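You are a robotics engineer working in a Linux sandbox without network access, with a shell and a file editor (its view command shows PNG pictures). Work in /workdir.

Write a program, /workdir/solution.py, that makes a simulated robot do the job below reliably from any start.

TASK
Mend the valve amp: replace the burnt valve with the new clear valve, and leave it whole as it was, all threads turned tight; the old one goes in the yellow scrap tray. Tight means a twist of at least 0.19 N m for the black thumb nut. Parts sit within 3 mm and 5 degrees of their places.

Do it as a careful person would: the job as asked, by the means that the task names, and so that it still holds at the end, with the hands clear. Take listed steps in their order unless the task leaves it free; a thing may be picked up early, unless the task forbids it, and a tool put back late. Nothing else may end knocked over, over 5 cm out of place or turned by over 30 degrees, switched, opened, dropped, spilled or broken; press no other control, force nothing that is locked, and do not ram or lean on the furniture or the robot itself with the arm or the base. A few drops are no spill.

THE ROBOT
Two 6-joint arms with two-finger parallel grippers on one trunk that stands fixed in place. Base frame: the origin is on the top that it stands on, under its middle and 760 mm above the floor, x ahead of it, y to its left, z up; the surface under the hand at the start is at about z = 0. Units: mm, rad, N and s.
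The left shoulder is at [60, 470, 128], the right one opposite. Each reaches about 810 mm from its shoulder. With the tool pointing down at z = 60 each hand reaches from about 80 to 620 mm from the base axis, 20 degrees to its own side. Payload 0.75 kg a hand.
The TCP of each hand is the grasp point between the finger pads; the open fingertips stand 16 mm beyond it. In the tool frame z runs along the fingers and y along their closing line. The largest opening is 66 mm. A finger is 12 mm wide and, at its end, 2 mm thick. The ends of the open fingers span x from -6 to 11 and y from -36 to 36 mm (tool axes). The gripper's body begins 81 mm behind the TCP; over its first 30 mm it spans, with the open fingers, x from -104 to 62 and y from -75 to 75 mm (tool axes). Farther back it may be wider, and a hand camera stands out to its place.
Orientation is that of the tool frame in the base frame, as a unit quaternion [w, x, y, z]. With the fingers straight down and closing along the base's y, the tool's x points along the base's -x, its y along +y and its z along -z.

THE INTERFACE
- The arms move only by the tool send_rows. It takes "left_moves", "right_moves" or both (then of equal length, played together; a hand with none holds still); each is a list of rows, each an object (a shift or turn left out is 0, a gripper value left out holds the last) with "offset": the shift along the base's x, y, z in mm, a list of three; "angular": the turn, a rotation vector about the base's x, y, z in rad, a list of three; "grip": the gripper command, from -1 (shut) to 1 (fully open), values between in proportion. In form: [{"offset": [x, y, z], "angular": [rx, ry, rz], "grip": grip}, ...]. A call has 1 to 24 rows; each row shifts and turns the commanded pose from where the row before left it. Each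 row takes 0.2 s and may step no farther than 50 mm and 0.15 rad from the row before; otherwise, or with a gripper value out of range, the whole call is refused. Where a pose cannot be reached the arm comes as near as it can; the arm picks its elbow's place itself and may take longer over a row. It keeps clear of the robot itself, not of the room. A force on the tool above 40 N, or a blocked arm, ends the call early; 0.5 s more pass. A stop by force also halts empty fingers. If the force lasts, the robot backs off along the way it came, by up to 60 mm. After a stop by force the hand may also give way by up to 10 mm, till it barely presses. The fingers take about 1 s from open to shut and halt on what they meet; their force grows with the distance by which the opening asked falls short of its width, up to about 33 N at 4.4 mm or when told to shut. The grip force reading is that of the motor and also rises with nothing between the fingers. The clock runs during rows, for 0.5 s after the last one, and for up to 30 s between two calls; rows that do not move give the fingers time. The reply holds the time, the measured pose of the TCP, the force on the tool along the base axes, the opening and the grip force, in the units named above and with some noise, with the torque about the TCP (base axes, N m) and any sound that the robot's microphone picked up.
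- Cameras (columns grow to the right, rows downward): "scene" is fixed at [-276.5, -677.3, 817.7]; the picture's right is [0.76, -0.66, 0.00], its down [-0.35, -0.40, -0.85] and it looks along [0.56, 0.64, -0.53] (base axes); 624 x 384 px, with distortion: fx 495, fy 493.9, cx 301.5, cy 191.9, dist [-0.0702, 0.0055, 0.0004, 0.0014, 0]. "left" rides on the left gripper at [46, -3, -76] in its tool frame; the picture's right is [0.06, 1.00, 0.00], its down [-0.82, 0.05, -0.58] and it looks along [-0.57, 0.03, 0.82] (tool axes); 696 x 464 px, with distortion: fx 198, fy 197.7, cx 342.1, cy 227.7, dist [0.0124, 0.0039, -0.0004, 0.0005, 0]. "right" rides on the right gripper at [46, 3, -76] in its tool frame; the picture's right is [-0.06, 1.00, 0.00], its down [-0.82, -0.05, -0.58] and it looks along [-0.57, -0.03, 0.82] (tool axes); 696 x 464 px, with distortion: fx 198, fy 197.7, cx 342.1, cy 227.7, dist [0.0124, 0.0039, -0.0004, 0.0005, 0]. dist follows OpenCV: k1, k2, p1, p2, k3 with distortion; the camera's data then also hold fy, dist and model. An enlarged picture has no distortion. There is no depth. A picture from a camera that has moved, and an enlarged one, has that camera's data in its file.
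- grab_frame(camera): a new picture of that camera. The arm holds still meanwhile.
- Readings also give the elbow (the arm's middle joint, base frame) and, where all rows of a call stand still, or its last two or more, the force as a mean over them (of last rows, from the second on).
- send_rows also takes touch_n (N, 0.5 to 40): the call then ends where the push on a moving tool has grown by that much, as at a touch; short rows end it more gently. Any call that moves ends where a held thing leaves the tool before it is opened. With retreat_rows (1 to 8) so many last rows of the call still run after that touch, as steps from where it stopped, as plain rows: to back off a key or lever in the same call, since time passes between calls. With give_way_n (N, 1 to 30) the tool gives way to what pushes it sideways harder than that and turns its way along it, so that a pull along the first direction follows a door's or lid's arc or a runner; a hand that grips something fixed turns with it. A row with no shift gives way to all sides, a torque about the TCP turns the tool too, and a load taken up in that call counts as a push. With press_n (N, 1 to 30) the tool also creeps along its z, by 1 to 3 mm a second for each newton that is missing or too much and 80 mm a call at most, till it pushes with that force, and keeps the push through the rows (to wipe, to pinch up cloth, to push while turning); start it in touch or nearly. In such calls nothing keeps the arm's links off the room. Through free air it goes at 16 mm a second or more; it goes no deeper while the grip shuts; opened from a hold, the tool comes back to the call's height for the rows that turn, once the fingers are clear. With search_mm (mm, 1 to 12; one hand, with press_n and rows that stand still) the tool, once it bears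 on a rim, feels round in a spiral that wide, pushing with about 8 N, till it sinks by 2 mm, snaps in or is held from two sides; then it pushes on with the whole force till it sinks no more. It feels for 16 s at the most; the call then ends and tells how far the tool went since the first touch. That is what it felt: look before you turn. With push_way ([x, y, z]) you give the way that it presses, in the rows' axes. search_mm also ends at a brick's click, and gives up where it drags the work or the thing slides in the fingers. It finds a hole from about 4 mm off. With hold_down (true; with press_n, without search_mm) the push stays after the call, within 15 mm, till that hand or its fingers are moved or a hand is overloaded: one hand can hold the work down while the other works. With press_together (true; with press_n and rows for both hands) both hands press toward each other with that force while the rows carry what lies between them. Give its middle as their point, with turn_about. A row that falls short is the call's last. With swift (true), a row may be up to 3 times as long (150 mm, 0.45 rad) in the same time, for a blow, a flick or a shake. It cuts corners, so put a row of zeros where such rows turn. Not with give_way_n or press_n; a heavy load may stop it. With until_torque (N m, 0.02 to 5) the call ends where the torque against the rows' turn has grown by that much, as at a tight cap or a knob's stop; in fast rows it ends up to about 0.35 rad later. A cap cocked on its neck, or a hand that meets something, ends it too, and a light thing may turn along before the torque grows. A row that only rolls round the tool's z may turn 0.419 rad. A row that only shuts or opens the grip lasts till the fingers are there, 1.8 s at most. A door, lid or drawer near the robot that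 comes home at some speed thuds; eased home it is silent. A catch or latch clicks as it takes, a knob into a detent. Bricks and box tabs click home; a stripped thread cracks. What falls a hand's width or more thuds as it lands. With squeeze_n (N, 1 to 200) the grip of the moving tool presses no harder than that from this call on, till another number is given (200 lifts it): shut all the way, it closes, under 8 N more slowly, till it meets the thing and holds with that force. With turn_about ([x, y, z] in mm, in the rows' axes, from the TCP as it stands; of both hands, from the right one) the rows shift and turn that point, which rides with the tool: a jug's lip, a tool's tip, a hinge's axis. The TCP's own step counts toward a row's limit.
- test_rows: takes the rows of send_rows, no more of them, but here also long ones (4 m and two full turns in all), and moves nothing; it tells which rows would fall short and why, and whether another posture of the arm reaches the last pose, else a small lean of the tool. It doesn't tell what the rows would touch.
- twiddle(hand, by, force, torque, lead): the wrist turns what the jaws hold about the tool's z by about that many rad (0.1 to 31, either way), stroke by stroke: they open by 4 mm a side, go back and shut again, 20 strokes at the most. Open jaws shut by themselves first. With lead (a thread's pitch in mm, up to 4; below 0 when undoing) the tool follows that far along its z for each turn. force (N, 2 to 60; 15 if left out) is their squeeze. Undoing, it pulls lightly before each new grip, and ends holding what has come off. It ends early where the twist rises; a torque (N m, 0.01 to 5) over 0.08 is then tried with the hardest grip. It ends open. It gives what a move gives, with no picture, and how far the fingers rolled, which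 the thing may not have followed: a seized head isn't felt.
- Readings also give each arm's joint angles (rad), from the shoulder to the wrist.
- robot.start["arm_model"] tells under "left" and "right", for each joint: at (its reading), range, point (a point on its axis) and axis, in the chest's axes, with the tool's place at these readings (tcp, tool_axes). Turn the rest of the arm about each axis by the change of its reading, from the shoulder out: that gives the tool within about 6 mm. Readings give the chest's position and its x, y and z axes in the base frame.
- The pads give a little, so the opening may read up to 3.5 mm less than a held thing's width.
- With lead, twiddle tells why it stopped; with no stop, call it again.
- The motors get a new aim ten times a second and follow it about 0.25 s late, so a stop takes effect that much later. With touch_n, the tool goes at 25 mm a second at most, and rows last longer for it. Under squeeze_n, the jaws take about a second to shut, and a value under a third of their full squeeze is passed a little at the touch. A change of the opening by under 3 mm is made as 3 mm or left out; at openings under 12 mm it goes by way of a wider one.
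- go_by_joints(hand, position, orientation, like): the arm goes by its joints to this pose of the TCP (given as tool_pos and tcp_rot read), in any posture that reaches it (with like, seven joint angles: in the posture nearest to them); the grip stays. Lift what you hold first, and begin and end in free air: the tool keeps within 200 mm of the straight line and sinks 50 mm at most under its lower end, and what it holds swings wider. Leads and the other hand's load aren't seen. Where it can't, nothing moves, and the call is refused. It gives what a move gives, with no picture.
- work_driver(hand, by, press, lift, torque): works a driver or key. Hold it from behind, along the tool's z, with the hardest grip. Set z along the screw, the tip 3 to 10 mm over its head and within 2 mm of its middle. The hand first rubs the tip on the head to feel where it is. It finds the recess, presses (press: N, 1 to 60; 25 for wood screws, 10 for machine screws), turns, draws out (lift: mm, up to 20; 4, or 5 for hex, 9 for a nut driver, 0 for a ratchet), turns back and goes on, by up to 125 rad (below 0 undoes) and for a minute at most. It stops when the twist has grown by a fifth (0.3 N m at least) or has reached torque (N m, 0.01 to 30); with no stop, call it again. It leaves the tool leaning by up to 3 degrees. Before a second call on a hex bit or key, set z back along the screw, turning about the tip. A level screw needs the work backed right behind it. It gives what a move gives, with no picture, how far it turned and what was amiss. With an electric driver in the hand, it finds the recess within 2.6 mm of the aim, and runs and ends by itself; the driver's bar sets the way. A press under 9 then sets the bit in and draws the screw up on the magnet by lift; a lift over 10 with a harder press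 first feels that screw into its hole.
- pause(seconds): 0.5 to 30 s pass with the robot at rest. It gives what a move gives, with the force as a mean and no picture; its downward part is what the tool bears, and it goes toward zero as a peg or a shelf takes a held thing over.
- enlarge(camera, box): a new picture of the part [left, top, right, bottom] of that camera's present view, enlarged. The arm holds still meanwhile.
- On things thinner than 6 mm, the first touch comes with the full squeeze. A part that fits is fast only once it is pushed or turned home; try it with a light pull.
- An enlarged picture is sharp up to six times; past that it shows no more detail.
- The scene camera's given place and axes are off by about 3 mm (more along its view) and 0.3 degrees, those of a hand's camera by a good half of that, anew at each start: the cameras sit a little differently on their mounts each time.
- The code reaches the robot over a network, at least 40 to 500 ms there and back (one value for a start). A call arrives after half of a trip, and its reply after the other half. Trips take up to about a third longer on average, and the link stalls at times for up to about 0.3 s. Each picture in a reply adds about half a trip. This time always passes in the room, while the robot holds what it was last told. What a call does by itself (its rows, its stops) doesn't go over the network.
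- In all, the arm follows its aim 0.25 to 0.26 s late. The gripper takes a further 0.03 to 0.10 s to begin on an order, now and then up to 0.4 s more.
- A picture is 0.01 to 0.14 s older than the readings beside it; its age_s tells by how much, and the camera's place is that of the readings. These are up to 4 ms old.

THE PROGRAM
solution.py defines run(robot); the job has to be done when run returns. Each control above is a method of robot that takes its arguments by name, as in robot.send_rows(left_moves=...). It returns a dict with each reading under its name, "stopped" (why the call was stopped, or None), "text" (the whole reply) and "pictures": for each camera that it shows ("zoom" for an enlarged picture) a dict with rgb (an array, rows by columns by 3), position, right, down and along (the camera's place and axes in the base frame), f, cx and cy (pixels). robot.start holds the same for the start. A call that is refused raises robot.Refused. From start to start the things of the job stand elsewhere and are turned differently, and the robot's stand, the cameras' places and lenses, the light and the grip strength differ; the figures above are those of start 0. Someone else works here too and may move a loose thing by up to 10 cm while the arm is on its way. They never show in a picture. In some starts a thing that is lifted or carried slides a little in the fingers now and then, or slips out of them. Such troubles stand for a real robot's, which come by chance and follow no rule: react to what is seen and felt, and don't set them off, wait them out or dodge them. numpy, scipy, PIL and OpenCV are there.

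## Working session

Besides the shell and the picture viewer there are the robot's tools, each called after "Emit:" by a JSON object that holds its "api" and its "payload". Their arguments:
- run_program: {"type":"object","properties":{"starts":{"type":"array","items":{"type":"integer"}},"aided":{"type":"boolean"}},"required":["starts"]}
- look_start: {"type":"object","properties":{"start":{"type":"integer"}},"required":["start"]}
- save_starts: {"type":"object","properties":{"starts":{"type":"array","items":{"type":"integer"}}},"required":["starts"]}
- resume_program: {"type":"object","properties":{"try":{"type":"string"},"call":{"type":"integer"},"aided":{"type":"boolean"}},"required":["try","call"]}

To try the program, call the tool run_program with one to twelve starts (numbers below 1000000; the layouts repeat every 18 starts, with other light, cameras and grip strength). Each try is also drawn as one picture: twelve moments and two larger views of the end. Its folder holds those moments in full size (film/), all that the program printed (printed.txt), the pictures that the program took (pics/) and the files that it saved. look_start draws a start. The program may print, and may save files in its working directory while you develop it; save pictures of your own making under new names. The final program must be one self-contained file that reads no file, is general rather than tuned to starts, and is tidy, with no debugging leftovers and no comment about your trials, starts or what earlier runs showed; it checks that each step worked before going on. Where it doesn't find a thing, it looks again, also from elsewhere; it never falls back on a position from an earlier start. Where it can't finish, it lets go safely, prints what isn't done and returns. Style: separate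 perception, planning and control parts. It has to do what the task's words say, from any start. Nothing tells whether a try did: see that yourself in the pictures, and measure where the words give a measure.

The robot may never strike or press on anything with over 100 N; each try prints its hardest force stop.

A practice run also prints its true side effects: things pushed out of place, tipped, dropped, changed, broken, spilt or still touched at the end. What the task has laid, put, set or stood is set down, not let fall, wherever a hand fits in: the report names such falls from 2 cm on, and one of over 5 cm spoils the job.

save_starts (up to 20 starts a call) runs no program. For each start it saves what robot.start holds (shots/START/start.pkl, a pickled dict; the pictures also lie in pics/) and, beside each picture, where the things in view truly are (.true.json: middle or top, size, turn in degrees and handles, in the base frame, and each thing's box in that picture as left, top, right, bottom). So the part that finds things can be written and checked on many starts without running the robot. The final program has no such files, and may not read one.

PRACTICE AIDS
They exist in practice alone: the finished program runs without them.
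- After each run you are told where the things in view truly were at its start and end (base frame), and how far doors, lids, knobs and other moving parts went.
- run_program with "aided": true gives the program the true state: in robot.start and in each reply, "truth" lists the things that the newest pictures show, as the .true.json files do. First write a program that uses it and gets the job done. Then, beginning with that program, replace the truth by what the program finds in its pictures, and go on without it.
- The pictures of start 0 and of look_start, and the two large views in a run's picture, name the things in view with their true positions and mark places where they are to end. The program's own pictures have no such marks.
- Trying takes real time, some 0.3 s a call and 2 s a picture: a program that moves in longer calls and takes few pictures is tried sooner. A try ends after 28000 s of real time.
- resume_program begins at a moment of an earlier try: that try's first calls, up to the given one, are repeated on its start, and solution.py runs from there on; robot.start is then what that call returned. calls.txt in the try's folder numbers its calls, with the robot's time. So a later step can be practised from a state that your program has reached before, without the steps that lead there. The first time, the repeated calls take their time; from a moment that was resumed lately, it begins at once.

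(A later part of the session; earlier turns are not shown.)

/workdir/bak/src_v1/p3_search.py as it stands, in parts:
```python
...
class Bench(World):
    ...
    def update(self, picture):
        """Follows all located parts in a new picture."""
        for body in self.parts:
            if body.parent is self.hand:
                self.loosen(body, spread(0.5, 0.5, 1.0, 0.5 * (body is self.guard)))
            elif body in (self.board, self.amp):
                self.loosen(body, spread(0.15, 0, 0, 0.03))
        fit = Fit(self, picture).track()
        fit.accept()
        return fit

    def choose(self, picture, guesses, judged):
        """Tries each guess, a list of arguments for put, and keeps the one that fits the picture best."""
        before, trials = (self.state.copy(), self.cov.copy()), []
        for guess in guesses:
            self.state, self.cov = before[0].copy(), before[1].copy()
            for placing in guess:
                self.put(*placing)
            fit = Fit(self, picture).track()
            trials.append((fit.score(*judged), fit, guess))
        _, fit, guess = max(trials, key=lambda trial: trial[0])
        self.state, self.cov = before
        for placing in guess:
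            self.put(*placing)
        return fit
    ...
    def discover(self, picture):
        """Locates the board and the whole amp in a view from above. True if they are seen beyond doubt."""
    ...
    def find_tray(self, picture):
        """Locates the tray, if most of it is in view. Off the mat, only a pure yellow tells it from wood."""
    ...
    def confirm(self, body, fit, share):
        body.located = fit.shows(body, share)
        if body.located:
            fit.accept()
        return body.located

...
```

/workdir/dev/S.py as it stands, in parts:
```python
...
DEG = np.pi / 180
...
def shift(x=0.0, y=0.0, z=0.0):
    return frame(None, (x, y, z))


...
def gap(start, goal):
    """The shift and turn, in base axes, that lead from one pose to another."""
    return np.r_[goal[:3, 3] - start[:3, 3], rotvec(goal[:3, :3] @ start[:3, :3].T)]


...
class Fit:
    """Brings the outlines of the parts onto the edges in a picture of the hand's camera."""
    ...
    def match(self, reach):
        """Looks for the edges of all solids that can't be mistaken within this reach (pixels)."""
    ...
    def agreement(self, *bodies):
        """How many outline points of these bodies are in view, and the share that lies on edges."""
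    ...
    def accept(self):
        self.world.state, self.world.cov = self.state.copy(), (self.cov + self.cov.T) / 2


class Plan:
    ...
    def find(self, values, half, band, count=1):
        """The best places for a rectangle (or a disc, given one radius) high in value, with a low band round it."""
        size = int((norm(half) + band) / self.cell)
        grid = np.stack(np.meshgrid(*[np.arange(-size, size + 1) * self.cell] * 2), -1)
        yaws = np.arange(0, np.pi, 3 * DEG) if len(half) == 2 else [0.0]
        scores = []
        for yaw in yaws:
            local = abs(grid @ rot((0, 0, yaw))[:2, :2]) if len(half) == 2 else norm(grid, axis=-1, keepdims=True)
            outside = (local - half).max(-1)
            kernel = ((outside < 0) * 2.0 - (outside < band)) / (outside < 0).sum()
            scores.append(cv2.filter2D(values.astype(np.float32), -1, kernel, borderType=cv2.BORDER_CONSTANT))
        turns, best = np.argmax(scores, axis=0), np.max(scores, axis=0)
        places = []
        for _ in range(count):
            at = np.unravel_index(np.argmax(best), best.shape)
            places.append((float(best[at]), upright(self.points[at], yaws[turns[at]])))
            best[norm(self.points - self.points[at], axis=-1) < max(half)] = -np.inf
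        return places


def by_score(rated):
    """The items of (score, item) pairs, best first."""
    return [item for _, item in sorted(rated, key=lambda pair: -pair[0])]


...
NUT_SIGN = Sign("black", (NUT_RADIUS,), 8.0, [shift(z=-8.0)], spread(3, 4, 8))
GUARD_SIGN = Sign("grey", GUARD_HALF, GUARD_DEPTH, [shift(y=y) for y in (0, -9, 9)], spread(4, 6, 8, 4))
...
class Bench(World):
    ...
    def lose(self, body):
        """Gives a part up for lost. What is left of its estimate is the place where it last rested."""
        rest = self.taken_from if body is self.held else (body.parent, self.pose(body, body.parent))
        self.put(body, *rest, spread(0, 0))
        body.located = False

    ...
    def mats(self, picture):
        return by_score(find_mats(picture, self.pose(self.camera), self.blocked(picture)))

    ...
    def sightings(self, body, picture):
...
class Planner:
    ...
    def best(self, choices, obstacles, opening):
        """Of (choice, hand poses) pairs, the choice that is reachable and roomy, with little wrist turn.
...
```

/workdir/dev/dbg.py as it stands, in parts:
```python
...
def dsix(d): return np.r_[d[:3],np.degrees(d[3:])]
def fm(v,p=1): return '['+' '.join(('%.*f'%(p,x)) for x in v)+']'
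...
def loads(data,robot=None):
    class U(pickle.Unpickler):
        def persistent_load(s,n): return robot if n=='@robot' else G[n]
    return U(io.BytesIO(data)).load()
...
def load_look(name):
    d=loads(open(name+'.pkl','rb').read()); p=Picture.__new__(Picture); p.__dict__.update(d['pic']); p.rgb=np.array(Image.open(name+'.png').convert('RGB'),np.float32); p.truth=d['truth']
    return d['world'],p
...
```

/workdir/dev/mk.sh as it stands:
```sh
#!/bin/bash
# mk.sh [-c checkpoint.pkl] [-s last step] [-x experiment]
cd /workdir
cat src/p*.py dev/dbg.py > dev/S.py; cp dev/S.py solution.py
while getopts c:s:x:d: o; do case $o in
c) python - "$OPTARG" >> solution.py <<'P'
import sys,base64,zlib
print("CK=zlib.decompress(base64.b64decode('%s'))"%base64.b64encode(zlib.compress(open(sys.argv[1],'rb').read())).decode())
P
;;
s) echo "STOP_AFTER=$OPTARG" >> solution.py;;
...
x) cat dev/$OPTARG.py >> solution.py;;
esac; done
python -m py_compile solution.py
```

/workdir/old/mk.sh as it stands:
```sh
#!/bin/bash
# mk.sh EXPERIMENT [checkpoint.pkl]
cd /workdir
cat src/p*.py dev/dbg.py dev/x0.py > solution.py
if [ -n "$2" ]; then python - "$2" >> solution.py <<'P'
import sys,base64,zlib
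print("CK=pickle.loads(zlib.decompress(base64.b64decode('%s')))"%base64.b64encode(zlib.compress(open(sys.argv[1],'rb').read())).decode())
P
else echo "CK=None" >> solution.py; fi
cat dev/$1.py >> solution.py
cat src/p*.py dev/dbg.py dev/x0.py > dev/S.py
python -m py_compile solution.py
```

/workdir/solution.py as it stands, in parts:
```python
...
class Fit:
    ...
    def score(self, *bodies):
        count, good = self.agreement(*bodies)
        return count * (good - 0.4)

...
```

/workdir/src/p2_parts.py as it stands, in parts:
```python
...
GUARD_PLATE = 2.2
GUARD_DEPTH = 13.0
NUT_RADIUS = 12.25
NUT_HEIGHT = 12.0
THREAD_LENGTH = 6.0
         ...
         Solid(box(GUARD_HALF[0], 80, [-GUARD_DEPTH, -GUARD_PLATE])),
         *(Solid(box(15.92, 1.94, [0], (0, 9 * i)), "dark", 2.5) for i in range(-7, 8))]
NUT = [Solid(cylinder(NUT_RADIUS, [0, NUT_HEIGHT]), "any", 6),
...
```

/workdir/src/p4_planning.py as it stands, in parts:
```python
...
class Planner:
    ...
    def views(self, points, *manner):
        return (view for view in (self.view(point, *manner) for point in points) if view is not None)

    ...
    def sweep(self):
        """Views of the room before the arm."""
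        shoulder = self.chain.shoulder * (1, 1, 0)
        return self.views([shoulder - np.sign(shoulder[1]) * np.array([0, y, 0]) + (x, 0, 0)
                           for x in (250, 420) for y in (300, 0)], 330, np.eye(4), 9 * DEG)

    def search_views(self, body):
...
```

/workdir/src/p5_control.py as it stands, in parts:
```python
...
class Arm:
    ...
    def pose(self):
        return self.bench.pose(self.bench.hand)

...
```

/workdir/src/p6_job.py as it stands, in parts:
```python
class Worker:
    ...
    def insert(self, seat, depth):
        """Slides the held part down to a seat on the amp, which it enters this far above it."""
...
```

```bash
        arrived = not poses or self.arm.follow(poses)
        self.check_hold()
        if not arrived:
            raise Trouble("the arm was stopped on its way")

    def travel(self, goal):
        """Goes up, across and down to the goal."""
        arm, planner = self.arm, self.planner
        end = planner.over(goal)
        wrist = planner.joints(planner.within_reach(end))[5]
        if abs(wrist - arm.joints[5]) > 1:
            self.go(planner.over(arm.pose))
            arm.roll_to(wrist, step=0.2 if self.bench.held is self.bench.guard else 0.41)
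        self.go(planner.over(arm.pose), end, goal)

    def retreat(self):
        """Lets go of all but a carried part, and rises into free air from whatever state a trouble has left."""
        arm = self.arm
        with suppress(Trouble):
            self.check_hold()
        if not self.bench.held:
            arm.grip(arm.opening + 16)
        arm.rise(max(self.planner.transit_height() - arm.pose[2, 3], 0))
        arm.sync()
        self.check_hold()

    def reach(self, body, *goals):
        """Brings the open fingers round a part that is to go to these poses."""
        arm, hold = self.arm, self.planner.hold(body)
        self.locate(body)
        grip = self.planner.grip(body, *goals)
        self.travel(raised(self.bench.pose(body) @ grip, hold.hover))
        arm.grip(hold.opening)
        self.bench.loosen(body, spread(0.3, 0))
        self.expect(body, self.look(body))
        arm.glide(raised(self.bench.pose(body) @ grip, hold.hover - 17), 8)
        arm.glide(self.bench.pose(body) @ grip, 6)
        self.expect(body, self.look(), 0.35)
        arm.settle(self.bench.pose(body) @ grip, 0.7)

    def clasp(self, body, squeeze):
        self.arm.grip(0, squeeze_n=squeeze)
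        if abs(self.arm.opening - self.planner.hold(body).width) > 4.5:
            self.bench.lose(body)
            raise Trouble(f"the fingers did not shut on the {body.name}")

    def pick(self, body, *goals):
        self.reach(body, *goals)
        self.clasp(body, self.planner.hold(body).squeeze)
        self.bench.take(body)

    def lift(self, height):
        """Draws the held part straight up out of its place, and sees that it came along."""
        arm, body, start = self.arm, self.bench.held, self.arm.pose
        arm.glide(raised(start, height), 3, free=False)
        arm.glide(raised(arm.pose, 20), 10)
        if not self.look().shows(body, 0.4):
            arm.glide(start, 5, free=False)
            self.bench.lose(body)
            raise Trouble(f"the {body.name} did not come along")

    def obtain(self, body, height, *goals):
        """Picks a part up from wherever it is, unless the hand has it already."""
        if body is not self.bench.held:
            self.pick(body, *goals)
            self.lift(height)

    def release(self, support, seat, doubt):
        """Lets go of the held part, which now has this pose on a support, and looks at it from above."""
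        arm, body = self.arm, self.bench.held
        hold = self.planner.hold(body)
        arm.relax()
        arm.grip(hold.opening)
        self.bench.put(body, support, seat, doubt)
        arm.glide(raised(arm.pose, hold.hover), 8)
        self.expect(body, self.look(body))

    def set_down(self, seat):
        """Sets the held part down at this seat on the board."""
        arm, bench, body = self.arm, self.bench, self.bench.held
        self.travel(self.planner.carrying(body, bench.board, raised(seat, 35)))
        self.look()
        arm.glide(self.planner.carrying(body, bench.board, raised(seat, 6)), 8)
        arm.glide(self.planner.carrying(body, bench.board, raised(seat, -2)), 2, free=False)
        self.check_hold()
        rest = bench.pose(body, bench.board)
        if rest[2, 3] > seat[2, 3] + 5:
            raise Trouble(f"the {body.name} did not get down")
        self.release(bench.board, frame(seat[:3, :3], (*rest[:2, 3], seat[2, 3])),
                     spread(3, 3, 4) if bench.lies(body) else spread(1.5, 0.1, 0.1, 1.5 * (body is bench.guard)))

    def park(self):
        self.set_down(self.planner.parking(self.bench.held))

    def hover_to_lay(self, place):
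        self.travel(raised(self.planner.laying(self.bench.held, place)[0], 50))
        return self.look().picture

    def lay(self, place):
        """Lays the valve that the hand holds upright over a place down flat on it, and backs away."""
        arm, valve = self.arm, self.bench.held
        poses = self.planner.laying(valve, place)
        arm.glide(raised(poses[0], 8), 10)
        arm.grip(0, squeeze_n=8)
        self.check_hold()
        arm.follow([raised(poses[0], 4), raised(poses[0], 1)] + [raised(pose, -2) for pose in poses], free=False)
        arm.grip(VALVE_HOLD.opening)
        self.bench.put(valve, None, frame(None, place), spread(0, 0))
        self.bench.lose(valve)
        self.go(arm.pose @ shift(z=-50), raised(poses[0], 70))

    def insert(self, seat, depth):
        """Slides the held part down to a seat on the amp, which it enters this far above it."""
        arm, bench, body = self.arm, self.bench, self.bench.held

        def aim(height, nudge=(0, 0)):
            return self.planner.carrying(body, bench.amp, shift(*nudge, height) @ seat)

        self.travel(aim(depth + 25))
        self.look(body)
        for nudge in self.NUDGES:
            arm.glide(aim(depth + 6, nudge), 6)
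            self.look(body)
            tip = apply(bench.pose(body, bench.hand), (0, 0, -self.planner.hold(body).depth))
            arm.settle(aim(depth, nudge), 0.35, tip, above=4)
            arm.sink(bench.offset(body, seat)[1] - depth + 5)
            if depth > 5 and bench.offset(body, seat)[1] < depth - 2:
                arm.glide(aim(-2), 1.5, free=False)
            self.look()
            beside, height, turn = bench.offset(body, seat)
            if beside < 3 and height < depth / 2 and turn < 3 * DEG:
                return
            arm.glide(raised(arm.pose, depth + 12 - height), 3, free=False)
        raise Trouble(f"the {body.name} does not go into its place")

    def let_go(self):
        """Sets down what the hand holds, on a free place if it can, else right below; then takes the hand away."""
        arm, bench = self.arm, self.bench
        with suppress(Trouble):
            self.retreat()
            if bench.held and bench.held.solids is VALVE and not bench.lies(bench.held):
                place = apply(bench.pose(bench.board), self.planner.parking(bench.held)[:3, 3] * (1, 1, 0))
                self.hover_to_lay(place)
                self.lay(place)
            elif bench.held:
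                self.park()
        with suppress(Trouble):
            if bench.held:
                arm.rise(-arm.pose[2, 3], touch_n=5)
                bench.lose(bench.held)
            self.retreat()


# ======================================================================================
# The job
# ======================================================================================

class Job(Worker):
    """The steps of the repair. Each one checks its own result, and can be taken up again after a trouble."""

    ATTEMPTS = 5
    TIGHT = 0.19
    LEAD = THREAD_PITCH / (2 * np.pi)

    def __init__(self, robot):
        pictures = [Picture(robot.start["pictures"][camera]) for camera in ("scene", "left", "right")]
        self.mats = by_score([mat for picture in pictures for mat in find_mats(picture, picture.pose)])
        super().__init__(robot, "right" if self.mats and self.mats[0][1, 3] < 0 else "left")
        self.burnt, self.socket = None, None

    def steps(self):
        return [("find the amp and the tray", self.prepare),
                ("take off the first thumb nut", lambda: self.remove_nut(0)),
                ("take off the second thumb nut", lambda: self.remove_nut(1)),
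                ("take off the guard", self.remove_guard),
                ("tell which valve is burnt", self.inspect),
                ("pull the burnt valve", self.pull_valve),
                ("lay the burnt valve in the scrap tray", self.scrap),
                ("plug in the new valve", self.fit_valve),
                ("put the guard back", self.fit_guard),
                ("screw the first thumb nut tight", lambda: self.fit_nut(0)),
                ("screw the second thumb nut tight", lambda: self.fit_nut(1)),
                ("take the hand away", self.withdraw)]

    def attempt(self, step):
        """Does a step; after a trouble it backs off, takes a new look at the board and tries again."""
        for count in range(self.ATTEMPTS):
            try:
                if count:
                    self.retreat()
                    self.survey()
                step()
                return True
            except Trouble as trouble:
                print(f"Trouble: {trouble}.")
        return False

    def survey(self):
        """Makes sure where the board and the amp are, from as many views as it takes."""
        arm, bench, planner = self.arm, self.bench, self.planner
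        if not bench.held:
            arm.grip(66)
        mats = [bench.pose(bench.board)] if bench.amp.located else self.mats[:3]
        views = [view for mat in mats for view in planner.overviews(mat)] + list(planner.sweep())
        for view in views:
            self.travel(view)
            picture = arm.picture()
            if bench.discover(picture):
                return
            for closer in [view for mat in bench.mats(picture)[:1] for view in planner.overviews(mat)][:1]:
                self.travel(closer)
                if bench.discover(arm.picture()):
                    return
        raise Trouble("the amp is not to be seen")

    def prepare(self):
        if not self.bench.amp.located:
            self.arm.sync()
            self.survey()
        self.locate(self.bench.tray)

    def nut_seat(self, index, height=0.0):
        return shift(*STUDS[index], GUARD_HEIGHT + height)

    def nut_height(self, index):
        return np.clip(self.bench.offset(self.bench.nuts[index], self.nut_seat(index))[1], 0, THREAD_LENGTH)

    def on_stud(self, index):
        nut = self.bench.nuts[index]
        self.locate(nut)
        return self.bench.sits(nut, self.nut_seat(index), THREAD_LENGTH + 4)

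    def regrip(self, nut, wrist, squeeze):
        """Opens, rolls the wrist to this angle, and shuts on the nut again, in line with its stud."""
        arm, bench = self.arm, self.bench
        arm.grip(NUT_HOLD.opening + 10)
        arm.roll_to(wrist)
        self.expect(nut, self.look(), 0.45)
        arm.settle(bench.pose(nut) @ pointing_down((0, 0, NUT_HOLD.height), yaw_of(bench.pose(bench.hand, nut))), 0.9)
        arm.relax()
        self.clasp(nut, squeeze)

    def turn_nut(self, index, angle, step=0.41, **options):
        """Turns the gripped nut, positive to tighten, and follows it along the thread. Gives the angle turned."""
        arm, before = self.arm, self.arm.joints[5]
        whole = arm.roll(angle, step, **options)
        turned = before - arm.joints[5]
        height = np.clip(self.nut_height(index) - turned * self.LEAD, 0, THREAD_LENGTH)
        self.bench.put(self.bench.nuts[index], self.bench.amp, self.nut_seat(index, height), spread(0.1, 0.3))
        if not whole:
            raise Trouble("a thumb nut does not turn freely")
        return turned

    def unscrew(self, index):
        """Turns a nut off its stud, till it comes along with the hand."""
        arm, bench, nut = self.arm, self.bench, self.bench.nuts[index]
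        left = (THREAD_LENGTH - self.nut_height(index)) / self.LEAD
        self.reach(nut)
        for stroke in range(14):
            self.regrip(nut, -arm.WRIST_RANGE, NUT_HOLD.squeeze if stroke else 200)
            if not stroke:
                left += self.turn_nut(index, -0.5, 0.05)
            left += self.turn_nut(index, arm.joints[5] - arm.WRIST_RANGE)
            if left < 0:
                start = arm.pose
                bench.take(nut)
                arm.glide(raised(start, 6), 2, free=False)
                if arm.pose[2, 3] > start[2, 3] + 3:
                    return self.lift(10)
                bench.put(nut, *bench.taken_from, spread(0.1, 0.3))
                arm.bear(start, 0)
        raise Trouble("a thumb nut does not come off")

    def remove_nut(self, index):
        if self.on_stud(index):
            self.unscrew(index)
        self.obtain(self.bench.nuts[index], 10)
        self.park()

    def remove_guard(self):
        self.obtain(self.bench.guard, 20)
        self.park()

    def inspect(self):
        """Tells the burnt valve by its dull top."""
        arm, bench = self.arm, self.bench
        amp = bench.pose(bench.amp)
        tops = [apply(amp, (GUARD_AT[0] + x, 0, SOCKET_HEIGHT + VALVE_HEIGHT)) for x in (0, -30, 20)]
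        for view in self.planner.views(tops, tops[0][2] + 70, amp, 18 * DEG):
            self.travel(view)
            self.look()
            gloss = [bench.gloss(arm.close_up(apply(bench.pose(valve), (0, 0, 45)), 4), valve) for valve in bench.valves]
            if min(gloss) < 0.6 * max(gloss):
                index = int(np.argmin(gloss))
                self.burnt, self.socket = bench.valves[index], shift(*SOCKETS[index], SOCKET_HEIGHT)
                self.burnt.name = "burnt valve"
                return
        raise Trouble("neither valve looks burnt")

    def pull_valve(self):
        arm, bench, valve = self.arm, self.bench, self.burnt
        self.locate(valve)
        if not bench.sits(valve, self.socket, PIN_LENGTH):
            return
        self.pick(valve)
        line, free = arm.pose, CONTACT_LENGTH - bench.offset(valve, self.socket)[1]
        for force in range(8, 65, 4):
            pulled = arm.bear(line, -force)
            self.check_hold()
            if arm.pose[2, 3] > line[2, 3] + max(free, 0) + 2:
                bench.loosen(valve, spread(3, 3, 5))
                arm.glide(raised(line, max(arm.pose[2, 3] - line[2, 3], PIN_LENGTH) + 4), 3, free=False)
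                return self.lift(5)
            if not pulled:
                break
        arm.relax()
        bench.lose(valve)
        raise Trouble("the burnt valve does not come out")

    def scrap(self):
        bench, planner, valve, tray = self.bench, self.planner, self.burnt, self.bench.tray
        self.locate(valve)
        if bench.in_tray(valve):
            return
        self.obtain(valve, 15)
        for view in planner.views([bench.pose(tray)[:3, 3]], 200):
            self.travel(view)
        bench.lose(tray)
        self.locate(tray)
        if bench.lies(valve):
            flat = bench.pose(tray, bench.board) @ shift(z=TRAY_FLOOR + VALVE_RADIUS)
            self.set_down(planner.flat_seat(valve, flat))
            return
        if bench.tray_floor(self.hover_to_lay(apply(bench.pose(tray), TRAY_FLOOR * UP)))[0] < 0.7:
            bench.lose(tray)
            raise Trouble("the tray is not where it should be")
        self.lay(apply(bench.pose(tray), TRAY_FLOOR * UP))
        if bench.tray_floor(self.look().picture)[1] < 0.05:
            raise Trouble("the burnt valve does not show in the tray")

    def stand_up(self, valve):
        """Stands a fallen valve in its block again, so that it can be taken from above."""
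        bench = self.bench
        self.obtain(valve, 10)
        seat = self.planner.seat(valve, bench.amp, bench.pose(bench.board, bench.amp) @ shift(*BLOCK_AT, BLOCK_HEIGHT))
        self.insert(seat, PIN_LENGTH)
        self.release(bench.board, bench.pose(valve, bench.board), spread(1.0, 1.0, 2.0))

    def fit_valve(self):
        arm, bench, valve = self.arm, self.bench, self.bench.spare
        self.locate(valve)
        if tilt_of(bench.pose(valve, bench.hand if valve is bench.held else None)) > 30 * DEG:
            self.stand_up(valve)
        if bench.sits(valve, self.socket, CONTACT_LENGTH + 1):
            self.pick(valve)
            seat = self.socket @ upright((0, 0, 0), yaw_of(bench.pose(valve, bench.amp)))
        else:
            self.obtain(valve, 15, bench.pose(bench.amp) @ self.socket)
            seat = self.socket
            self.insert(raised(seat, CONTACT_LENGTH), PIN_LENGTH - CONTACT_LENGTH)
        line = self.planner.carrying(valve, bench.amp, seat)
        for force in range(12, 65, 4):
            if not arm.bear(line, force) or arm.push > 33:
                break
            if arm.heard("snap"):
                arm.bear(line, force - 4)
                break
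        bench.loosen(valve, spread(0, 2))
        arm.bear(line, 0)
        self.look()
        self.release(bench.amp, bench.pose(valve, bench.amp), spread(0.5, 1.0, 1.0))
        beside, height, turn = bench.offset(valve, seat)
        if beside > 2 or height > 2 or turn > 4 * DEG:
            raise Trouble("the new valve is not home")

    def fit_guard(self):
        bench, guard = self.bench, self.bench.guard
        seat = shift(*GUARD_AT, GUARD_HEIGHT)
        self.obtain(guard, 15 if guard.parent is bench.amp else 5)
        seat = self.planner.turned(guard, bench.amp, seat, count=2)[0]
        self.insert(seat, STUD_HEIGHT - GUARD_HEIGHT + GUARD_PLATE)
        self.release(bench.amp, bench.pose(guard, bench.amp), spread(1.0, 1.0, 0.5, 0.5))
        beside, height, turn = bench.offset(guard, seat)
        if beside > 2.5 or height > 2 or turn > 2 * DEG:
            raise Trouble("the guard does not lie on its posts")
        bench.put(guard, bench.amp, seat, spread(0.7, 0.05, 0.05, 0.4))

    def fit_nut(self, index):
        arm, bench, nut = self.arm, self.bench, self.bench.nuts[index]
        if self.on_stud(index):
            self.reach(nut)
            left = self.nut_height(index) / self.LEAD - 4.0
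        else:
            seat = self.nut_seat(index, THREAD_LENGTH)
            self.obtain(nut, 5)
            self.insert(self.planner.seat(nut, bench.amp, seat), STUD_HEIGHT - seat[2, 3])
            arm.relax()
            bench.put(nut, bench.amp, seat, spread(0.3, 0.3))
            left = THREAD_LENGTH / self.LEAD - 1.0
        while left > 0.2:
            self.regrip(nut, arm.WRIST_RANGE, NUT_HOLD.squeeze)
            left -= self.turn_nut(index, min(left, arm.joints[5] + arm.WRIST_RANGE), until_torque=0.3)
        self.tighten(index)
        arm.grip(NUT_HOLD.opening)
        arm.glide(raised(arm.pose, NUT_HOLD.hover), 8)
        bench.loosen(nut, spread(0, 1))
        self.expect(nut, self.look(nut))
        if self.nut_height(index) > 1.5:
            raise Trouble("a thumb nut is stuck above the guard")

    def tighten(self, index):
        """Turns a nut on in small steps till its twist, beyond the wrist's own friction, is well over tight."""
        arm, twists = self.arm, []
        for _ in range(4):
            self.regrip(self.bench.nuts[index], 2.0, 200)
            while arm.joints[5] > -2.0:
                friction = min(np.median(twists[:6]), 0.2) if twists else 0.2
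                recent = np.array(twists[-4:] or [0.0]) - friction
                if recent[-1] > 1.75 * self.TIGHT or recent.min() > 1.25 * self.TIGHT:
                    return
                self.turn_nut(index, 0.07 if recent[-1] > 0.08 else 0.15)
                twists.append(arm.twist)
        raise Trouble("a thumb nut does not get tight")

    def withdraw(self):
        self.go(raised(self.arm.pose, max(330 - self.arm.pose[2, 3], 0)))


def run(robot):
    job = Job(robot)
    steps = job.steps()
    for number, (_, step) in enumerate(steps):
        if not job.attempt(step):
            job.let_go()
            print("Not done: " + "; ".join(name for name, _ in steps[number:]) + ".")
            return
    print("The amp is mended.")
P
python - <<'P'
def sub(f,a,b):
    s=open(f).read(); assert s.count(a)==1,(f,a,s.count(a)); open(f,'w').write(s.replace(a,b))
f='/workdir/src/p3_search.py'
sub(f,'''"""The likeliest places of a lost part in a picture, each as a list of placings to try there."""''','''"""The likeliest points for a lost part in a picture, its last place first, each with placings to try there."""''')
sub(f,'''                    rated.append((score, [(body, self.board, seat @ pose, sign.doubt) for pose in sign.poses]))
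        return [[(body, body.parent, body.seat, spread(2, 2, 2, 2 * (body is self.guard)))], *by_score(rated)[:4]]
''','''                    rated.append((score, (patch[:3, 3], [(body, self.board, seat @ pose, sign.doubt) for pose in sign.poses])))
        last = self.middle(body), [(body, body.parent, body.seat, spread(2, 2, 2, 2 * (body is self.guard)))]
        return [last, *by_score(rated)[:4]]
''')
f='/workdir/src/p4_planning.py'
sub(f,'''    def parking(self''','''    def flat_seat(self, valve, middle):
        """A seat on the board for a valve that is held lying, with its middle at this pose's origin."""
        seats = [middle @ upright((0, 0, 0), yaw) @ LYING for yaw in np.arange(4) * np.pi / 2]
        seat, room = self.best([(each, [self.carrying(valve, self.bench.board, each)]) for each in seats],
                               self.obstacles(valve), VALVE_HOLD.opening)
        if room < -8:
            raise Trouble(f"the hand can't get the {valve.name} to its place")
        return seat

    def parking(self''')
f='/workdir/src/p3_search.py'
sub(f,'''VALVE_SIGN = Sign("grey", (VALVE_HEIGHT / 2, GLASS_RADIUS), VALVE_RADIUS,
                  [upright((0, 0, 0), yaw) @ frame(rot((0, -np.pi / 2, 0))) @ shift(z=-VALVE_HEIGHT / 2 + along)
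                   for yaw in (0, np.pi) for along in (0, -8, 8)], spread(3, 4, 7))''','''LYING = frame(rot((0, -np.pi / 2, 0))) @ shift(z=-VALVE_HEIGHT / 2)
VALVE_SIGN = Sign("grey", (VALVE_HEIGHT / 2, GLASS_RADIUS), VALVE_RADIUS,
                  [upright((x, 0, 0), yaw) @ LYING for yaw in (0, np.pi) for x in (0, -8, 8)], spread(3, 4, 7))''')
f='/workdir/dev/dbg.py'
s=open(f).read()
s=s.replace("""log('   tray',r,'%.2f'%w.score,""","""log('   tray',r,""")
s=s.replace("""    after(Bench,'filling',lambda w,m,r,p: log('   filling',r))""","""    after(Bench,'tray_floor',lambda w,m,r,p: log('   tray_floor',r),lambda w,p: save_look(w,p,'t'))
    after(Bench,'sightings',lambda w,m,r,b,p: log('   sightings',short(b,w),[fm(x[0],0) for x in r]),lambda w,b,p: save_look(w,p,'s'))
    after(Bench,'confirm',lambda w,m,r,pl,p: (log('   confirm',r,fm(six(w.pose(pl[0][0])))),r and truth(pl[0][0].name.split()[-1])),lambda w,pl,p: save_look(w,p,'c'))
    after(Fit,'shows',lambda f,m,r,b,*a: r or log('   not shown',short(b,f.world),'%d/%.2f'%f.agreement(b)))""")
s=s.replace("""after(Worker,'offset',lambda w,m,r,b,seat: log('   offset',short(b,w.bench),""","""after(Bench,'offset',lambda w,m,r,b,seat: log('   offset',short(b,w),""")
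s=s.replace("""for n in('travel','reach','lift','release','park','insert','regrip'):""","""for n in('travel','reach','lift','release','park','insert','regrip','retreat','survey','spot','lay','let_go','stand_up'):""")
s=s.replace("""    steps=Job.steps
""","""    go=Worker.go
    def dropping(s,*corners):
        b=s.bench.held
        if b and Log.step in DROPS:
            kind,amount=DROPS.pop(Log.step); arm=s.arm; log('** TEST',kind,amount)
            if kind=='drop': arm.glide(raised(arm.pose,amount),10)
            if kind=='mid': go(s,*corners[:-2],moved(s.planner.over(arm.pose),gap(s.planner.over(arm.pose),s.planner.over(corners[-1]))*amount))
            arm.grip(arm.opening+14); arm.call('pause',seconds=1.5); arm.grip(0); s.check_hold()
        return go(s,*corners)
    Worker.go=dropping
    steps=Job.steps
""")
s=s.replace("""                log('== STEP',i,name,'call',Log.n); checkpoint(job,i)
""","""                log('== STEP',i,name,'call',Log.n); checkpoint(job,i); Log.step=i
""")
s=s.replace("Log.first=0; STOP_AFTER=99;","Log.first=0; Log.step=-1; DROPS={}; STOP_AFTER=99;")
open(f,'w').write(s)
P
sed -i 's/^x) cat/d) echo "DROPS=$OPTARG" >> solution.py;;\nx) cat/; s/c:s:x:/c:s:x:d:/' dev/mk.sh; bash dev/mk.sh; python -m pyflakes dev/S.py 2>/dev/null | head; cat > dev/t8.py <<'P'
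import sys; sys.path.insert(0,'/workdir/dev'); from S import *
import pickle,glob
for s in sorted(int(p.split('/')[-1]) for p in glob.glob('/workdir/shots/*')):
    d=pickle.load(open('/workdir/shots/%d/start.pkl'%s,'rb')); out=[]
    for c in ('scene','left','right'):
        p=Picture(d['pictures'][c]); out.append(['%.2f %d %d'%(sc,*pose[:2,3]) for sc,pose in find_mats(p,p.pose)])
    print(s,out)
P
python dev/t8.py
```

```text
0 [['0.35 270 138', '0.16 234 432', '0.16 270 -162'], ['0.35 246 132', '0.30 246 474'], ['0.14 294 -18']]
1 [['0.27 264 156', '0.14 264 456', '0.12 264 -144'], ['0.39 270 174', '0.31 276 474', '0.11 528 318'], []]
2 [['0.37 264 144', '0.18 264 444', '0.17 264 -156'], ['0.42 246 156', '0.32 246 456'], []]
3 [['0.24 258 150', '0.16 126 -180'], ['0.41 258 168', '0.31 276 474', '0.11 522 306'], []]
4 [['0.26 270 150', '0.13 270 450', '0.11 204 -138'], ['0.38 258 138'], ['0.11 252 -204', '0.11 252 96']]
5 [['0.35 252 144', '0.17 240 444', '0.16 258 -156'], ['0.34 258 132'], []]
6 [['0.37 258 156', '0.20 258 456', '0.16 258 -144'], ['0.41 270 168', '0.31 234 504', '0.14 498 372'], ['0.10 246 -198']]
7 [['0.37 270 150', '0.19 240 444', '0.16 270 -150'], ['0.29 252 144', '0.24 282 438'], ['0.15 288 -102']]
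8 [['0.35 264 156', '0.26 264 480', '0.13 516 324'], ['0.32 264 132', '0.29 264 432', '0.12 522 282'], ['0.12 282 -162']]
9 [['0.35 258 150', '0.17 258 -150'], ['0.34 276 150', '0.29 276 450', '0.10 534 306'], ['0.13 264 -114']]
10 [['0.34 264 150', '0.20 264 450', '0.13 264 -150'], ['0.32 264 162', '0.30 264 480'], ['0.10 246 -204']]
11 [['0.31 258 144', '0.16 222 438', '0.13 258 -156'], ['0.28 288 150', '0.24 282 450', '0.14 540 306'], ['0.11 252 -186', '0.11 252 114']]
12 [['0.39 258 144', '0.21 258 444', '0.17 258 -156'], ['0.29 264 168', '0.25 264 468', '0.13 522 324'], ['0.10 270 -174']]
13 [['0.35 264 162', '0.17 222 456', '0.16 264 -138'], ['0.32 252 144', '0.31 258 474'], []]
14 [['0.27 258 150', '0.14 270 450', '0.11 258 -150'], ['0.32 246 234', '0.30 270 534'], ['0.14 270 -174', '0.10 270 126']]
15 [['0.36 264 144', '0.19 264 444', '0.15 264 -156'], ['0.38 288 132', '0.30 264 432', '0.10 534 306'], ['0.11 264 -180']]
16 [['0.35 258 144', '0.16 258 444', '0.16 258 -156'], ['0.41 270 174', '0.31 252 504', '0.13 510 354'], []]
17 [['0.37 264 138', '0.18 264 438', '0.16 264 -162'], ['0.40 270 156', '0.30 276 456'], []]
20 [['0.28 270 156', '0.15 222 450', '0.10 270 -144'], ['0.32 258 144', '0.28 258 450', '0.10 516 306'], []]
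21 [['0.33 252 150', '0.16 252 450', '0.16 258 -150'], ['0.37 264 168', '0.30 282 498', '0.14 522 324'], ['0.13 276 -138']]
22 [['0.25 252 150'], ['0.36 270 138', '0.31 276 438'], ['0.12 270 -126']]
23 [['0.33 270 156', '0.17 276 456', '0.14 270 -144'], ['0.33 270 186', '0.30 258 486'], ['0.10 246 -204']]
24 [['0.31 258 138', '0.16 228 432', '0.14 252 -162'], ['0.40 270 180', '0.30 240 486', '0.11 510 366'], ['0.11 252 -186']]
25 [['0.28 252 138', '0.15 252 -162', '0.10 252 438'], ['0.33 246 144', '0.30 258 486'], ['0.16 288 -90']]
26 [['0.36 264 162', '0.18 276 462', '0.17 258 -138'], ['0.33 252 132', '0.30 258 432'], []]
27 [['0.33 252 144', '0.16 246 444', '0.15 252 -156'], ['0.39 258 144', '0.30 276 480', '0.14 510 300'], ['0.12 264 -174', '0.11 294 120']]
28 [['0.25 264 150', '0.15 168 -132'], ['0.35 252 174', '0.31 270 498'], []]
29 [['0.30 264 156', '0.14 264 -144', '0.13 264 456'], ['0.39 270 150', '0.31 252 486', '0.15 504 330'], ['0.11 252 -192', '0.11 252 108']]
30 [['0.34 264 144', '0.17 228 438', '0.15 264 -156'], ['0.28 258 168', '0.25 288 462'], ['0.10 270 -168']]
31 [['0.25 264 162', '0.12 276 462', '0.11 264 -138'], ['0.35 246 144', '0.30 258 486'], ['0.12 276 -168']]
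32 [['0.26 252 132', '0.14 252 -168', '0.10 252 432'], ['0.34 240 162', '0.31 276 498'], ['0.13 270 -174', '0.11 270 126']]
33 [['0.34 264 156', '0.16 252 -144'], ['0.38 288 132', '0.30 258 438', '0.11 528 318'], ['0.11 264 -174']]
34 [['0.35 258 150', '0.15 258 -150'], ['0.41 270 186', '0.13 510 360'], []]
35 [['0.26 270 156', '0.15 270 456', '0.10 174 -162'], ['0.33 270 156', '0.27 270 456', '0.13 528 312'], ['0.10 258 -192']]
36 [['0.37 264 150', '0.19 264 450', '0.16 264 -150'], ['0.28 270 132', '0.23 300 426', '0.10 540 252'], ['0.15 282 -108']]
37 [['0.33 258 156', '0.17 258 456', '0.15 258 -144'], ['0.37 270 204', '0.31 282 504', '0.11 534 342'], []]
38 [['0.26 252 126', '0.13 252 -174', '0.10 222 420'], ['0.36 246 156', '0.31 246 456', '0.10 504 312'], []]
39 [['0.29 258 156', '0.15 210 450', '0.12 258 -144'], ['0.37 264 168', '0.10 528 300'], ['0.14 282 -132']]
```

```bash
cd /workdir; python - <<'P'
def sub(f,a,b):
    s=open(f).read(); assert s.count(a)==1,(f,a,s.count(a)); open(f,'w').write(s.replace(a,b))
sub('src/p3_search.py','axis=-1) < max(half)] = -np.inf','axis=-1) < 1.7 * max(half)] = -np.inf')
sub('src/p4_planning.py','''        shoulder = self.chain.shoulder * (1, 1, 0)
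        return self.views([shoulder - np.sign(shoulder[1]) * np.array([0, y, 0]) + (x, 0, 0)
                           for x in (250, 420) for y in (300, 0)], 330, np.eye(4), 9 * DEG)
''','''        x, y, _ = self.chain.shoulder
        return self.views([np.array([x + 220, y * share, 0]) for share in (0.5, 0, 1)], 330, np.eye(4), 9 * DEG)
''')
sub('src/p6_job.py','self.mats[:3]','self.mats[:2]')
P
bash dev/mk.sh; cat > dev/t9.py <<'P'
import sys; sys.path.insert(0,'dev'); from S import *
import glob,time
for r in sorted(glob.glob('runs/03[01]*')):
    w,p=load_look(sorted(glob.glob(r+'/L*d.pkl'))[0][:-4]); t=time.time(); ok=w.discover(p); out=[r[5:],ok,w.find_tray(p),w.discover(p),'%.1fs'%(time.time()-t)]
    g=sorted(glob.glob(r+'/L*g.pkl'))
    if g:
        for k in range(3):
            w,p=load_look('%s/L%03d'%(r,int(g[0][-8:-5])-1)); w.update(p)
            b=[*w.nuts,w.guard][k]; true=w.pose(b); w.lose(b); b.seat=shift(-60,-60)@b.seat; t=time.time()
            S=w.sightings(b,p); res='none'
            for i,(pt,pl) in enumerate(S):
                if w.confirm(pl,p): res='%d/%d %s'%(i,len(S),fm(dsix(gap(true,w.pose(b)))[:5],0)); break
            out.append(res+' %.0fs'%(time.time()-t))
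    print(*out)
P
python dev/t9.py
```

```text
030_start3 True True True 2.2s 1/5 [0 2 -2 -0 0] 2s 1/5 [1 2 -2 0 0] 2s 3/5 [-18 1 -0 -1 -0] 3s
030_start4 True True True 2.0s 1/5 [0 2 -2 -1 1] 2s 1/5 [1 2 -2 0 1] 2s 2/5 [-9 0 -0 -1 -0] 3s
030_start5 True True True 2.1s 1/5 [0 1 -1 -0 1] 2s 1/5 [-0 0 -0 1 2] 2s 3/5 [0 0 -0 -1 -0] 3s
030_start6 True True True 2.1s 1/5 [0 2 -1 -1 0] 2s 2/5 [-0 1 -0 1 -0] 2s 2/5 [0 0 0 -1 0] 3s
030_start7 True True True 2.0s 1/5 [0 0 -0 -1 1] 2s 1/5 [0 1 -1 0 1] 1s 3/5 [-18 0 -0 -1 -0] 3s
030_start8 True True True 2.1s 1/5 [0 1 -1 -0 0] 2s 1/5 [1 2 -2 0 1] 2s 2/5 [-9 1 -0 -1 -0] 3s
031_start10 True True True 2.1s
031_start11 True True True 2.0s 1/5 [0 2 -1 -0 0] 2s 1/5 [0 0 -0 -0 1] 2s 3/5 [-9 1 -1 -1 -0] 3s
031_start12 True True True 2.2s 1/5 [0 2 -2 -0 -0] 2s 1/5 [0 1 -1 -0 -0] 2s 2/5 [-18 1 -0 -1 -0] 3s
031_start13 True True True 2.2s 1/5 [-0 0 -0 -1 1] 2s 1/5 [0 2 -2 -0 1] 2s 3/5 [-9 0 -0 -1 -0] 3s
031_start14 True True True 2.1s 2/5 [-0 0 -0 -0 1] 2s 2/5 [1 2 -2 -0 0] 2s 3/5 [-9 1 -0 -1 -0] 3s
031_start15 True True True 2.1s 1/5 [0 2 -2 -0 -0] 2s 1/5 [0 0 0 -0 1] 2s 2/5 [-18 0 -0 -1 -0] 3s
031_start16 True True True 2.2s 2/5 [0 2 -1 0 0] 2s 1/5 [0 1 -1 -0 1] 2s 2/5 [-9 1 -0 -2 -0] 3s
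031_start17 True True True 2.2s 1/5 [0 2 -2 -1 0] 2s 1/5 [0 2 -2 -0 1] 2s 2/5 [-9 1 -0 -1 -0] 3s
031_start40 True True True 2.1s 1/5 [0 1 -1 -2 1] 2s 1/5 [1 2 -2 -0 0] 2s 3/5 [-18 0 -0 -0 -0] 3s
031_start9 True True True 2.2s 1/5 [-0 0 -0 -1 1] 2s 1/5 [0 0 -0 -1 2] 2s 3/5 [-18 1 -0 -1 -0] 3s
```

```bash
cd /workdir; python - <<'P'
def sub(f,a,b):
    s=open(f).read(); assert s.count(a)==1,(f,a,s.count(a)); open(f,'w').write(s.replace(a,b))
f='src/p3_search.py'
sub(f,'''        fit.accept()
        return fit

    def choose(''','''        fit.accept()
        if self.guard.located and self.guard.parent is not self.amp:
            self.count_slots(picture)
        return fit

    def count_slots(self, picture):
        """The guard also fits a picture when it is placed whole slots off; this moves it to where it fits best."""
        seat, rated = self.guard.seat, []
        for slots in range(-3, 4):
            self.guard.seat, fit = seat @ shift(y=slots * SLOT_PITCH), Fit(self, picture)
            fit.match(2)
            count, share = fit.agreement(self.guard)
            rated.append((12 * (slots == 0) - count * (1 - share), self.guard.seat))
        self.guard.seat = by_score(rated)[0]

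    def choose(''')
sub(f,'[shift(y=y) for y in (0, -9, 9)]','[shift()]')
sub('src/p2_parts.py','(0, 9 * i)','(0, SLOT_PITCH * i)')
sub('src/p2_parts.py','GUARD_DEPTH = 13.0\n','GUARD_DEPTH = 13.0\nSLOT_PITCH = 9.0\n')
P
bash dev/mk.sh; cat > dev/t10.py <<'P'
import sys; sys.path.insert(0,'dev'); from S import *
import glob,time
from multiprocessing import Pool
def one(r):
    out=[]
    for f in sorted(glob.glob(r+'/L???.pkl')):
        w=loads(open(f,'rb').read())['world']
        if w.guard.parent is w.amp: continue
        w,p=load_look(f[:-4]); w.count_slots=lambda p:None; fit=w.update(p)
        if fit.agreement(w.guard)[0]<12: continue
        seat=w.guard.seat; sc=[]
        for k in range(-3,4):
            w.guard.seat=seat@shift(y=9*k); F=Fit(w,p); F.match(2); c,s=F.agreement(w.guard); sc.append((c*(1-s),c*s))
        sc=np.array(sc); out.append('%s%s n%d bad%s good%s'%(f[-7:-4],'h' if w.held is w.guard else '',sc[3].sum(),fm(sc[:,0]-sc[3,0],0),fm(sc[:,1]-sc[3,1],0)))
    return r,out
for r,o in Pool(4).map(one,sorted(glob.glob('runs/03[01]*'))[1::5]): print(r,*o,sep='\n  ')
P
python dev/t10.py
```

```text
runs/030_start4
  170h n426 bad[56 51 34 0 13 13 11] good[-47 -40 -21 0 -39 -67 -89]
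  174h n427 bad[67 54 34 0 16 10 13] good[-60 -44 -22 0 -43 -65 -94]
  180 n330 bad[45 33 18 0 -2 -2 -2] good[-43 -30 -15 0 -18 -37 -55]
  182 n130 bad[4 4 4 0 15 27 37] good[-39 -27 -15 0 -3 -3 -1]
  261 n333 bad[46 31 16 0 10 8 8] good[-43 -27 -12 0 -18 -34 -54]
  264 n441 bad[76 53 34 0 12 4 3] good[-66 -42 -21 0 -40 -61 -86]
  271h n417 bad[72 51 30 0 11 5 5] good[-62 -41 -18 0 -35 -58 -84]
  275h n417 bad[58 51 33 0 14 14 15] good[-48 -41 -21 0 -38 -67 -94]
  277h n419 bad[52 49 33 0 12 10 8] good[-44 -41 -23 0 -40 -65 -89]
  282h n418 bad[42 40 31 0 10 9 8] good[-29 -26 -17 0 -38 -63 -89]
runs/031_start10
  162h n437 bad[70 54 36 0 15 15 19] good[-71 -54 -33 0 -40 -69 -98]
runs/031_start15
  165h n435 bad[74 57 37 0 13 14 9] good[-74 -53 -31 0 -38 -67 -87]
  169h n436 bad[70 50 29 0 10 11 14] good[-70 -48 -24 0 -36 -65 -93]
  175 n327 bad[46 34 19 0 9 6 7] good[-42 -31 -15 0 -19 -35 -54]
  177 n127 bad[4 4 4 0 15 27 37] good[-39 -27 -15 0 -3 -3 -1]
  257 n334 bad[47 33 19 0 12 10 9] good[-45 -30 -16 0 -20 -35 -54]
  260 n443 bad[75 54 33 0 15 12 11] good[-72 -50 -27 0 -42 -67 -93]
  265h n435 bad[73 55 32 0 13 7 9] good[-78 -57 -32 0 -39 -62 -91]
  269h n436 bad[75 54 31 0 15 12 10] good[-81 -56 -32 0 -42 -68 -93]
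  271h n435 bad[69 50 32 0 12 10 8] good[-74 -51 -32 0 -38 -65 -90]
  280h n433 bad[71 50 33 0 9 9 8] good[-75 -50 -34 0 -35 -62 -88]
```

```bash
cd /workdir; python - <<'P'
def sub(f,a,b):
    s=open(f).read(); assert s.count(a)==1,(f,a,s.count(a)); open(f,'w').write(s.replace(a,b))
sub('src/p3_search.py','''            count, share = fit.agreement(self.guard)
            rated.append((12 * (slots == 0) - count * (1 - share), self.guard.seat))
''','''            rated.append((fit.score(self.guard) + 5 * (slots == 0), self.guard.seat))
''')
P
bash dev/mk.sh -d "{1:('drop',15),3:('drop',10),6:('drop',10)}" -s 6; tail -3 solution.py
```

```text
    log('cpu',time.process_time()-t0)
DROPS={1:('drop',15),3:('drop',10),6:('drop',10)}
STOP_AFTER=6
```

Emit:
{"api": "run_program", "payload": {"starts": [0], "aided": true}}

```text
start 0: the program ran to its end; ended at 1067 s after 722 calls; force stops 0; side effects: amp valve burnt was dropped, not set down; picture: runs/032_start0/film.png
truly, at the start (base frame, mm): red valve amp middle [258.0, 150.0, 88.0], turned -90.0 degrees; steel valve guard middle [240.0, 150.0, 146.0], turned -90.0 degrees; clear valve middle [240.0, 186.0, 103.0], turned -90.0 degrees; clear valve middle [220.0, -35.0, 54.0], turned -90.0 degrees; black thumb nut middle [240.0, 242.0, 158.0], turned -90.0 degrees; black thumb nut middle [240.0, 58.0, 158.0], turned -90.0 degrees; burnt valve middle [240.0, 114.0, 103.0], turned -90.0 degrees; amp scrap top [309.0, -82.0, 15.0], turned -90.0 degrees; music box lid middle [268.0, -630.0, 80.0], turned to -0.0 degrees (shut 0.0, open 100.0); coffee mill crank middle [490.0, -383.0, 101.0], turned to 0.0 degrees (shut 0.0, open 360.0); valve amp leaflet middle [464.0, 356.0, 133.0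], turned -90.0 degrees; coffee bean jar middle [470.0, -470.0, 50.0], turned -90.0 degrees; music box crank middle [280.0, -657.0, 40.0], turned to 0.0 degrees (shut 0.0, open 360.0); music box middle [270.0, -630.0, 38.0], turned -90.0 degrees; coffee pot middle [270.0, -263.0, 45.0], turned 90.0 degrees; tea glass middle [450.0, -620.0, 43.0], turned 90.0 degrees
truly, at the end (base frame, mm): red valve amp middle [258.0, 150.0, 88.0], turned -90.0 degrees; steel valve guard middle [267.0, 345.0, 18.0], turned 0.0 degrees; clear valve middle [240.0, 186.0, 103.0], turned -90.0 degrees; clear valve middle [220.0, -35.0, 54.0], turned -90.0 degrees; black thumb nut middle [275.0, 420.0, 17.0], turned -121.0 degrees; black thumb nut middle [233.0, 418.0, 17.0], turned -121.0 degrees; burnt valve middle [265.0, 43.0, 76.0], turned 155.0 degrees; amp scrap top [309.0, -82.0, 15.0], turned -90.0 degrees; valve amp leaflet middle [464.0, 356.0, 133.0], turned -90.0 degrees; music box lid middle [268.0, -630.0, 80.0], turned to -0.0 degrees (shut 0.0, open 100.0); coffee mill crank middle [490.0, -383.0, 101.0], turned to 0.0 degrees (shut 0.0, open 360.0); coffee bean jar middle [470.0, -470.0, 50.0], turned -90.0 degrees; music box crank middle [280.0, -657.0, 40.0], turned to 0.0 degrees (shut 0.0, open 360.0); music box middle [270.0, -630.0, 38.0], turned -90.0 degrees; coffee pot middle [270.0, -263.0, 45.0], turned 90.0 degrees; tea glass middle [450.0, -620.0, 43.0], turned 90.0 degrees
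truly, parts that move: music box lid turns from 0 (shut) to 100 (open) degrees: -0 at the start, -0 to -0 on the way, -0 at the end; coffee mill crank turns from 0 (shut) to 360 (open) degrees: 0 at the start, 0 to 0 on the way, 0 at the end; music box crank turns from 0 (shut) to 360 (open) degrees: 0 at the start, 0 to 0 on the way, 0 at the end; soda stand head slides from 0 (shut) to 150 (open) mm: 0 at the start, 0 to 0 on the way, 0 at the end; soda siphon stand gas button slides from 0 (shut) to 6 (open) mm: -0 at the start, -0 to -0 on the way, -0 at the end
Trouble: the thumb nut has left the fingers.
Trouble: a thumb nut does not turn freely.
Trouble: the guard has left the fingers.
Trouble: the burnt valve has left the fingers.
Trouble: the burnt valve is nowhere to be seen.
Trouble: the burnt valve is nowhere to be seen.
Trouble: the burnt valve is nowhere to be seen.
Trouble: the burnt valve is nowhere to be seen.
Not done: lay the burnt valve in the scrap tray; plug in the new valve; put the guard back; screw the first thumb nut tight; screw the second thumb nut tight; take the hand away.
```

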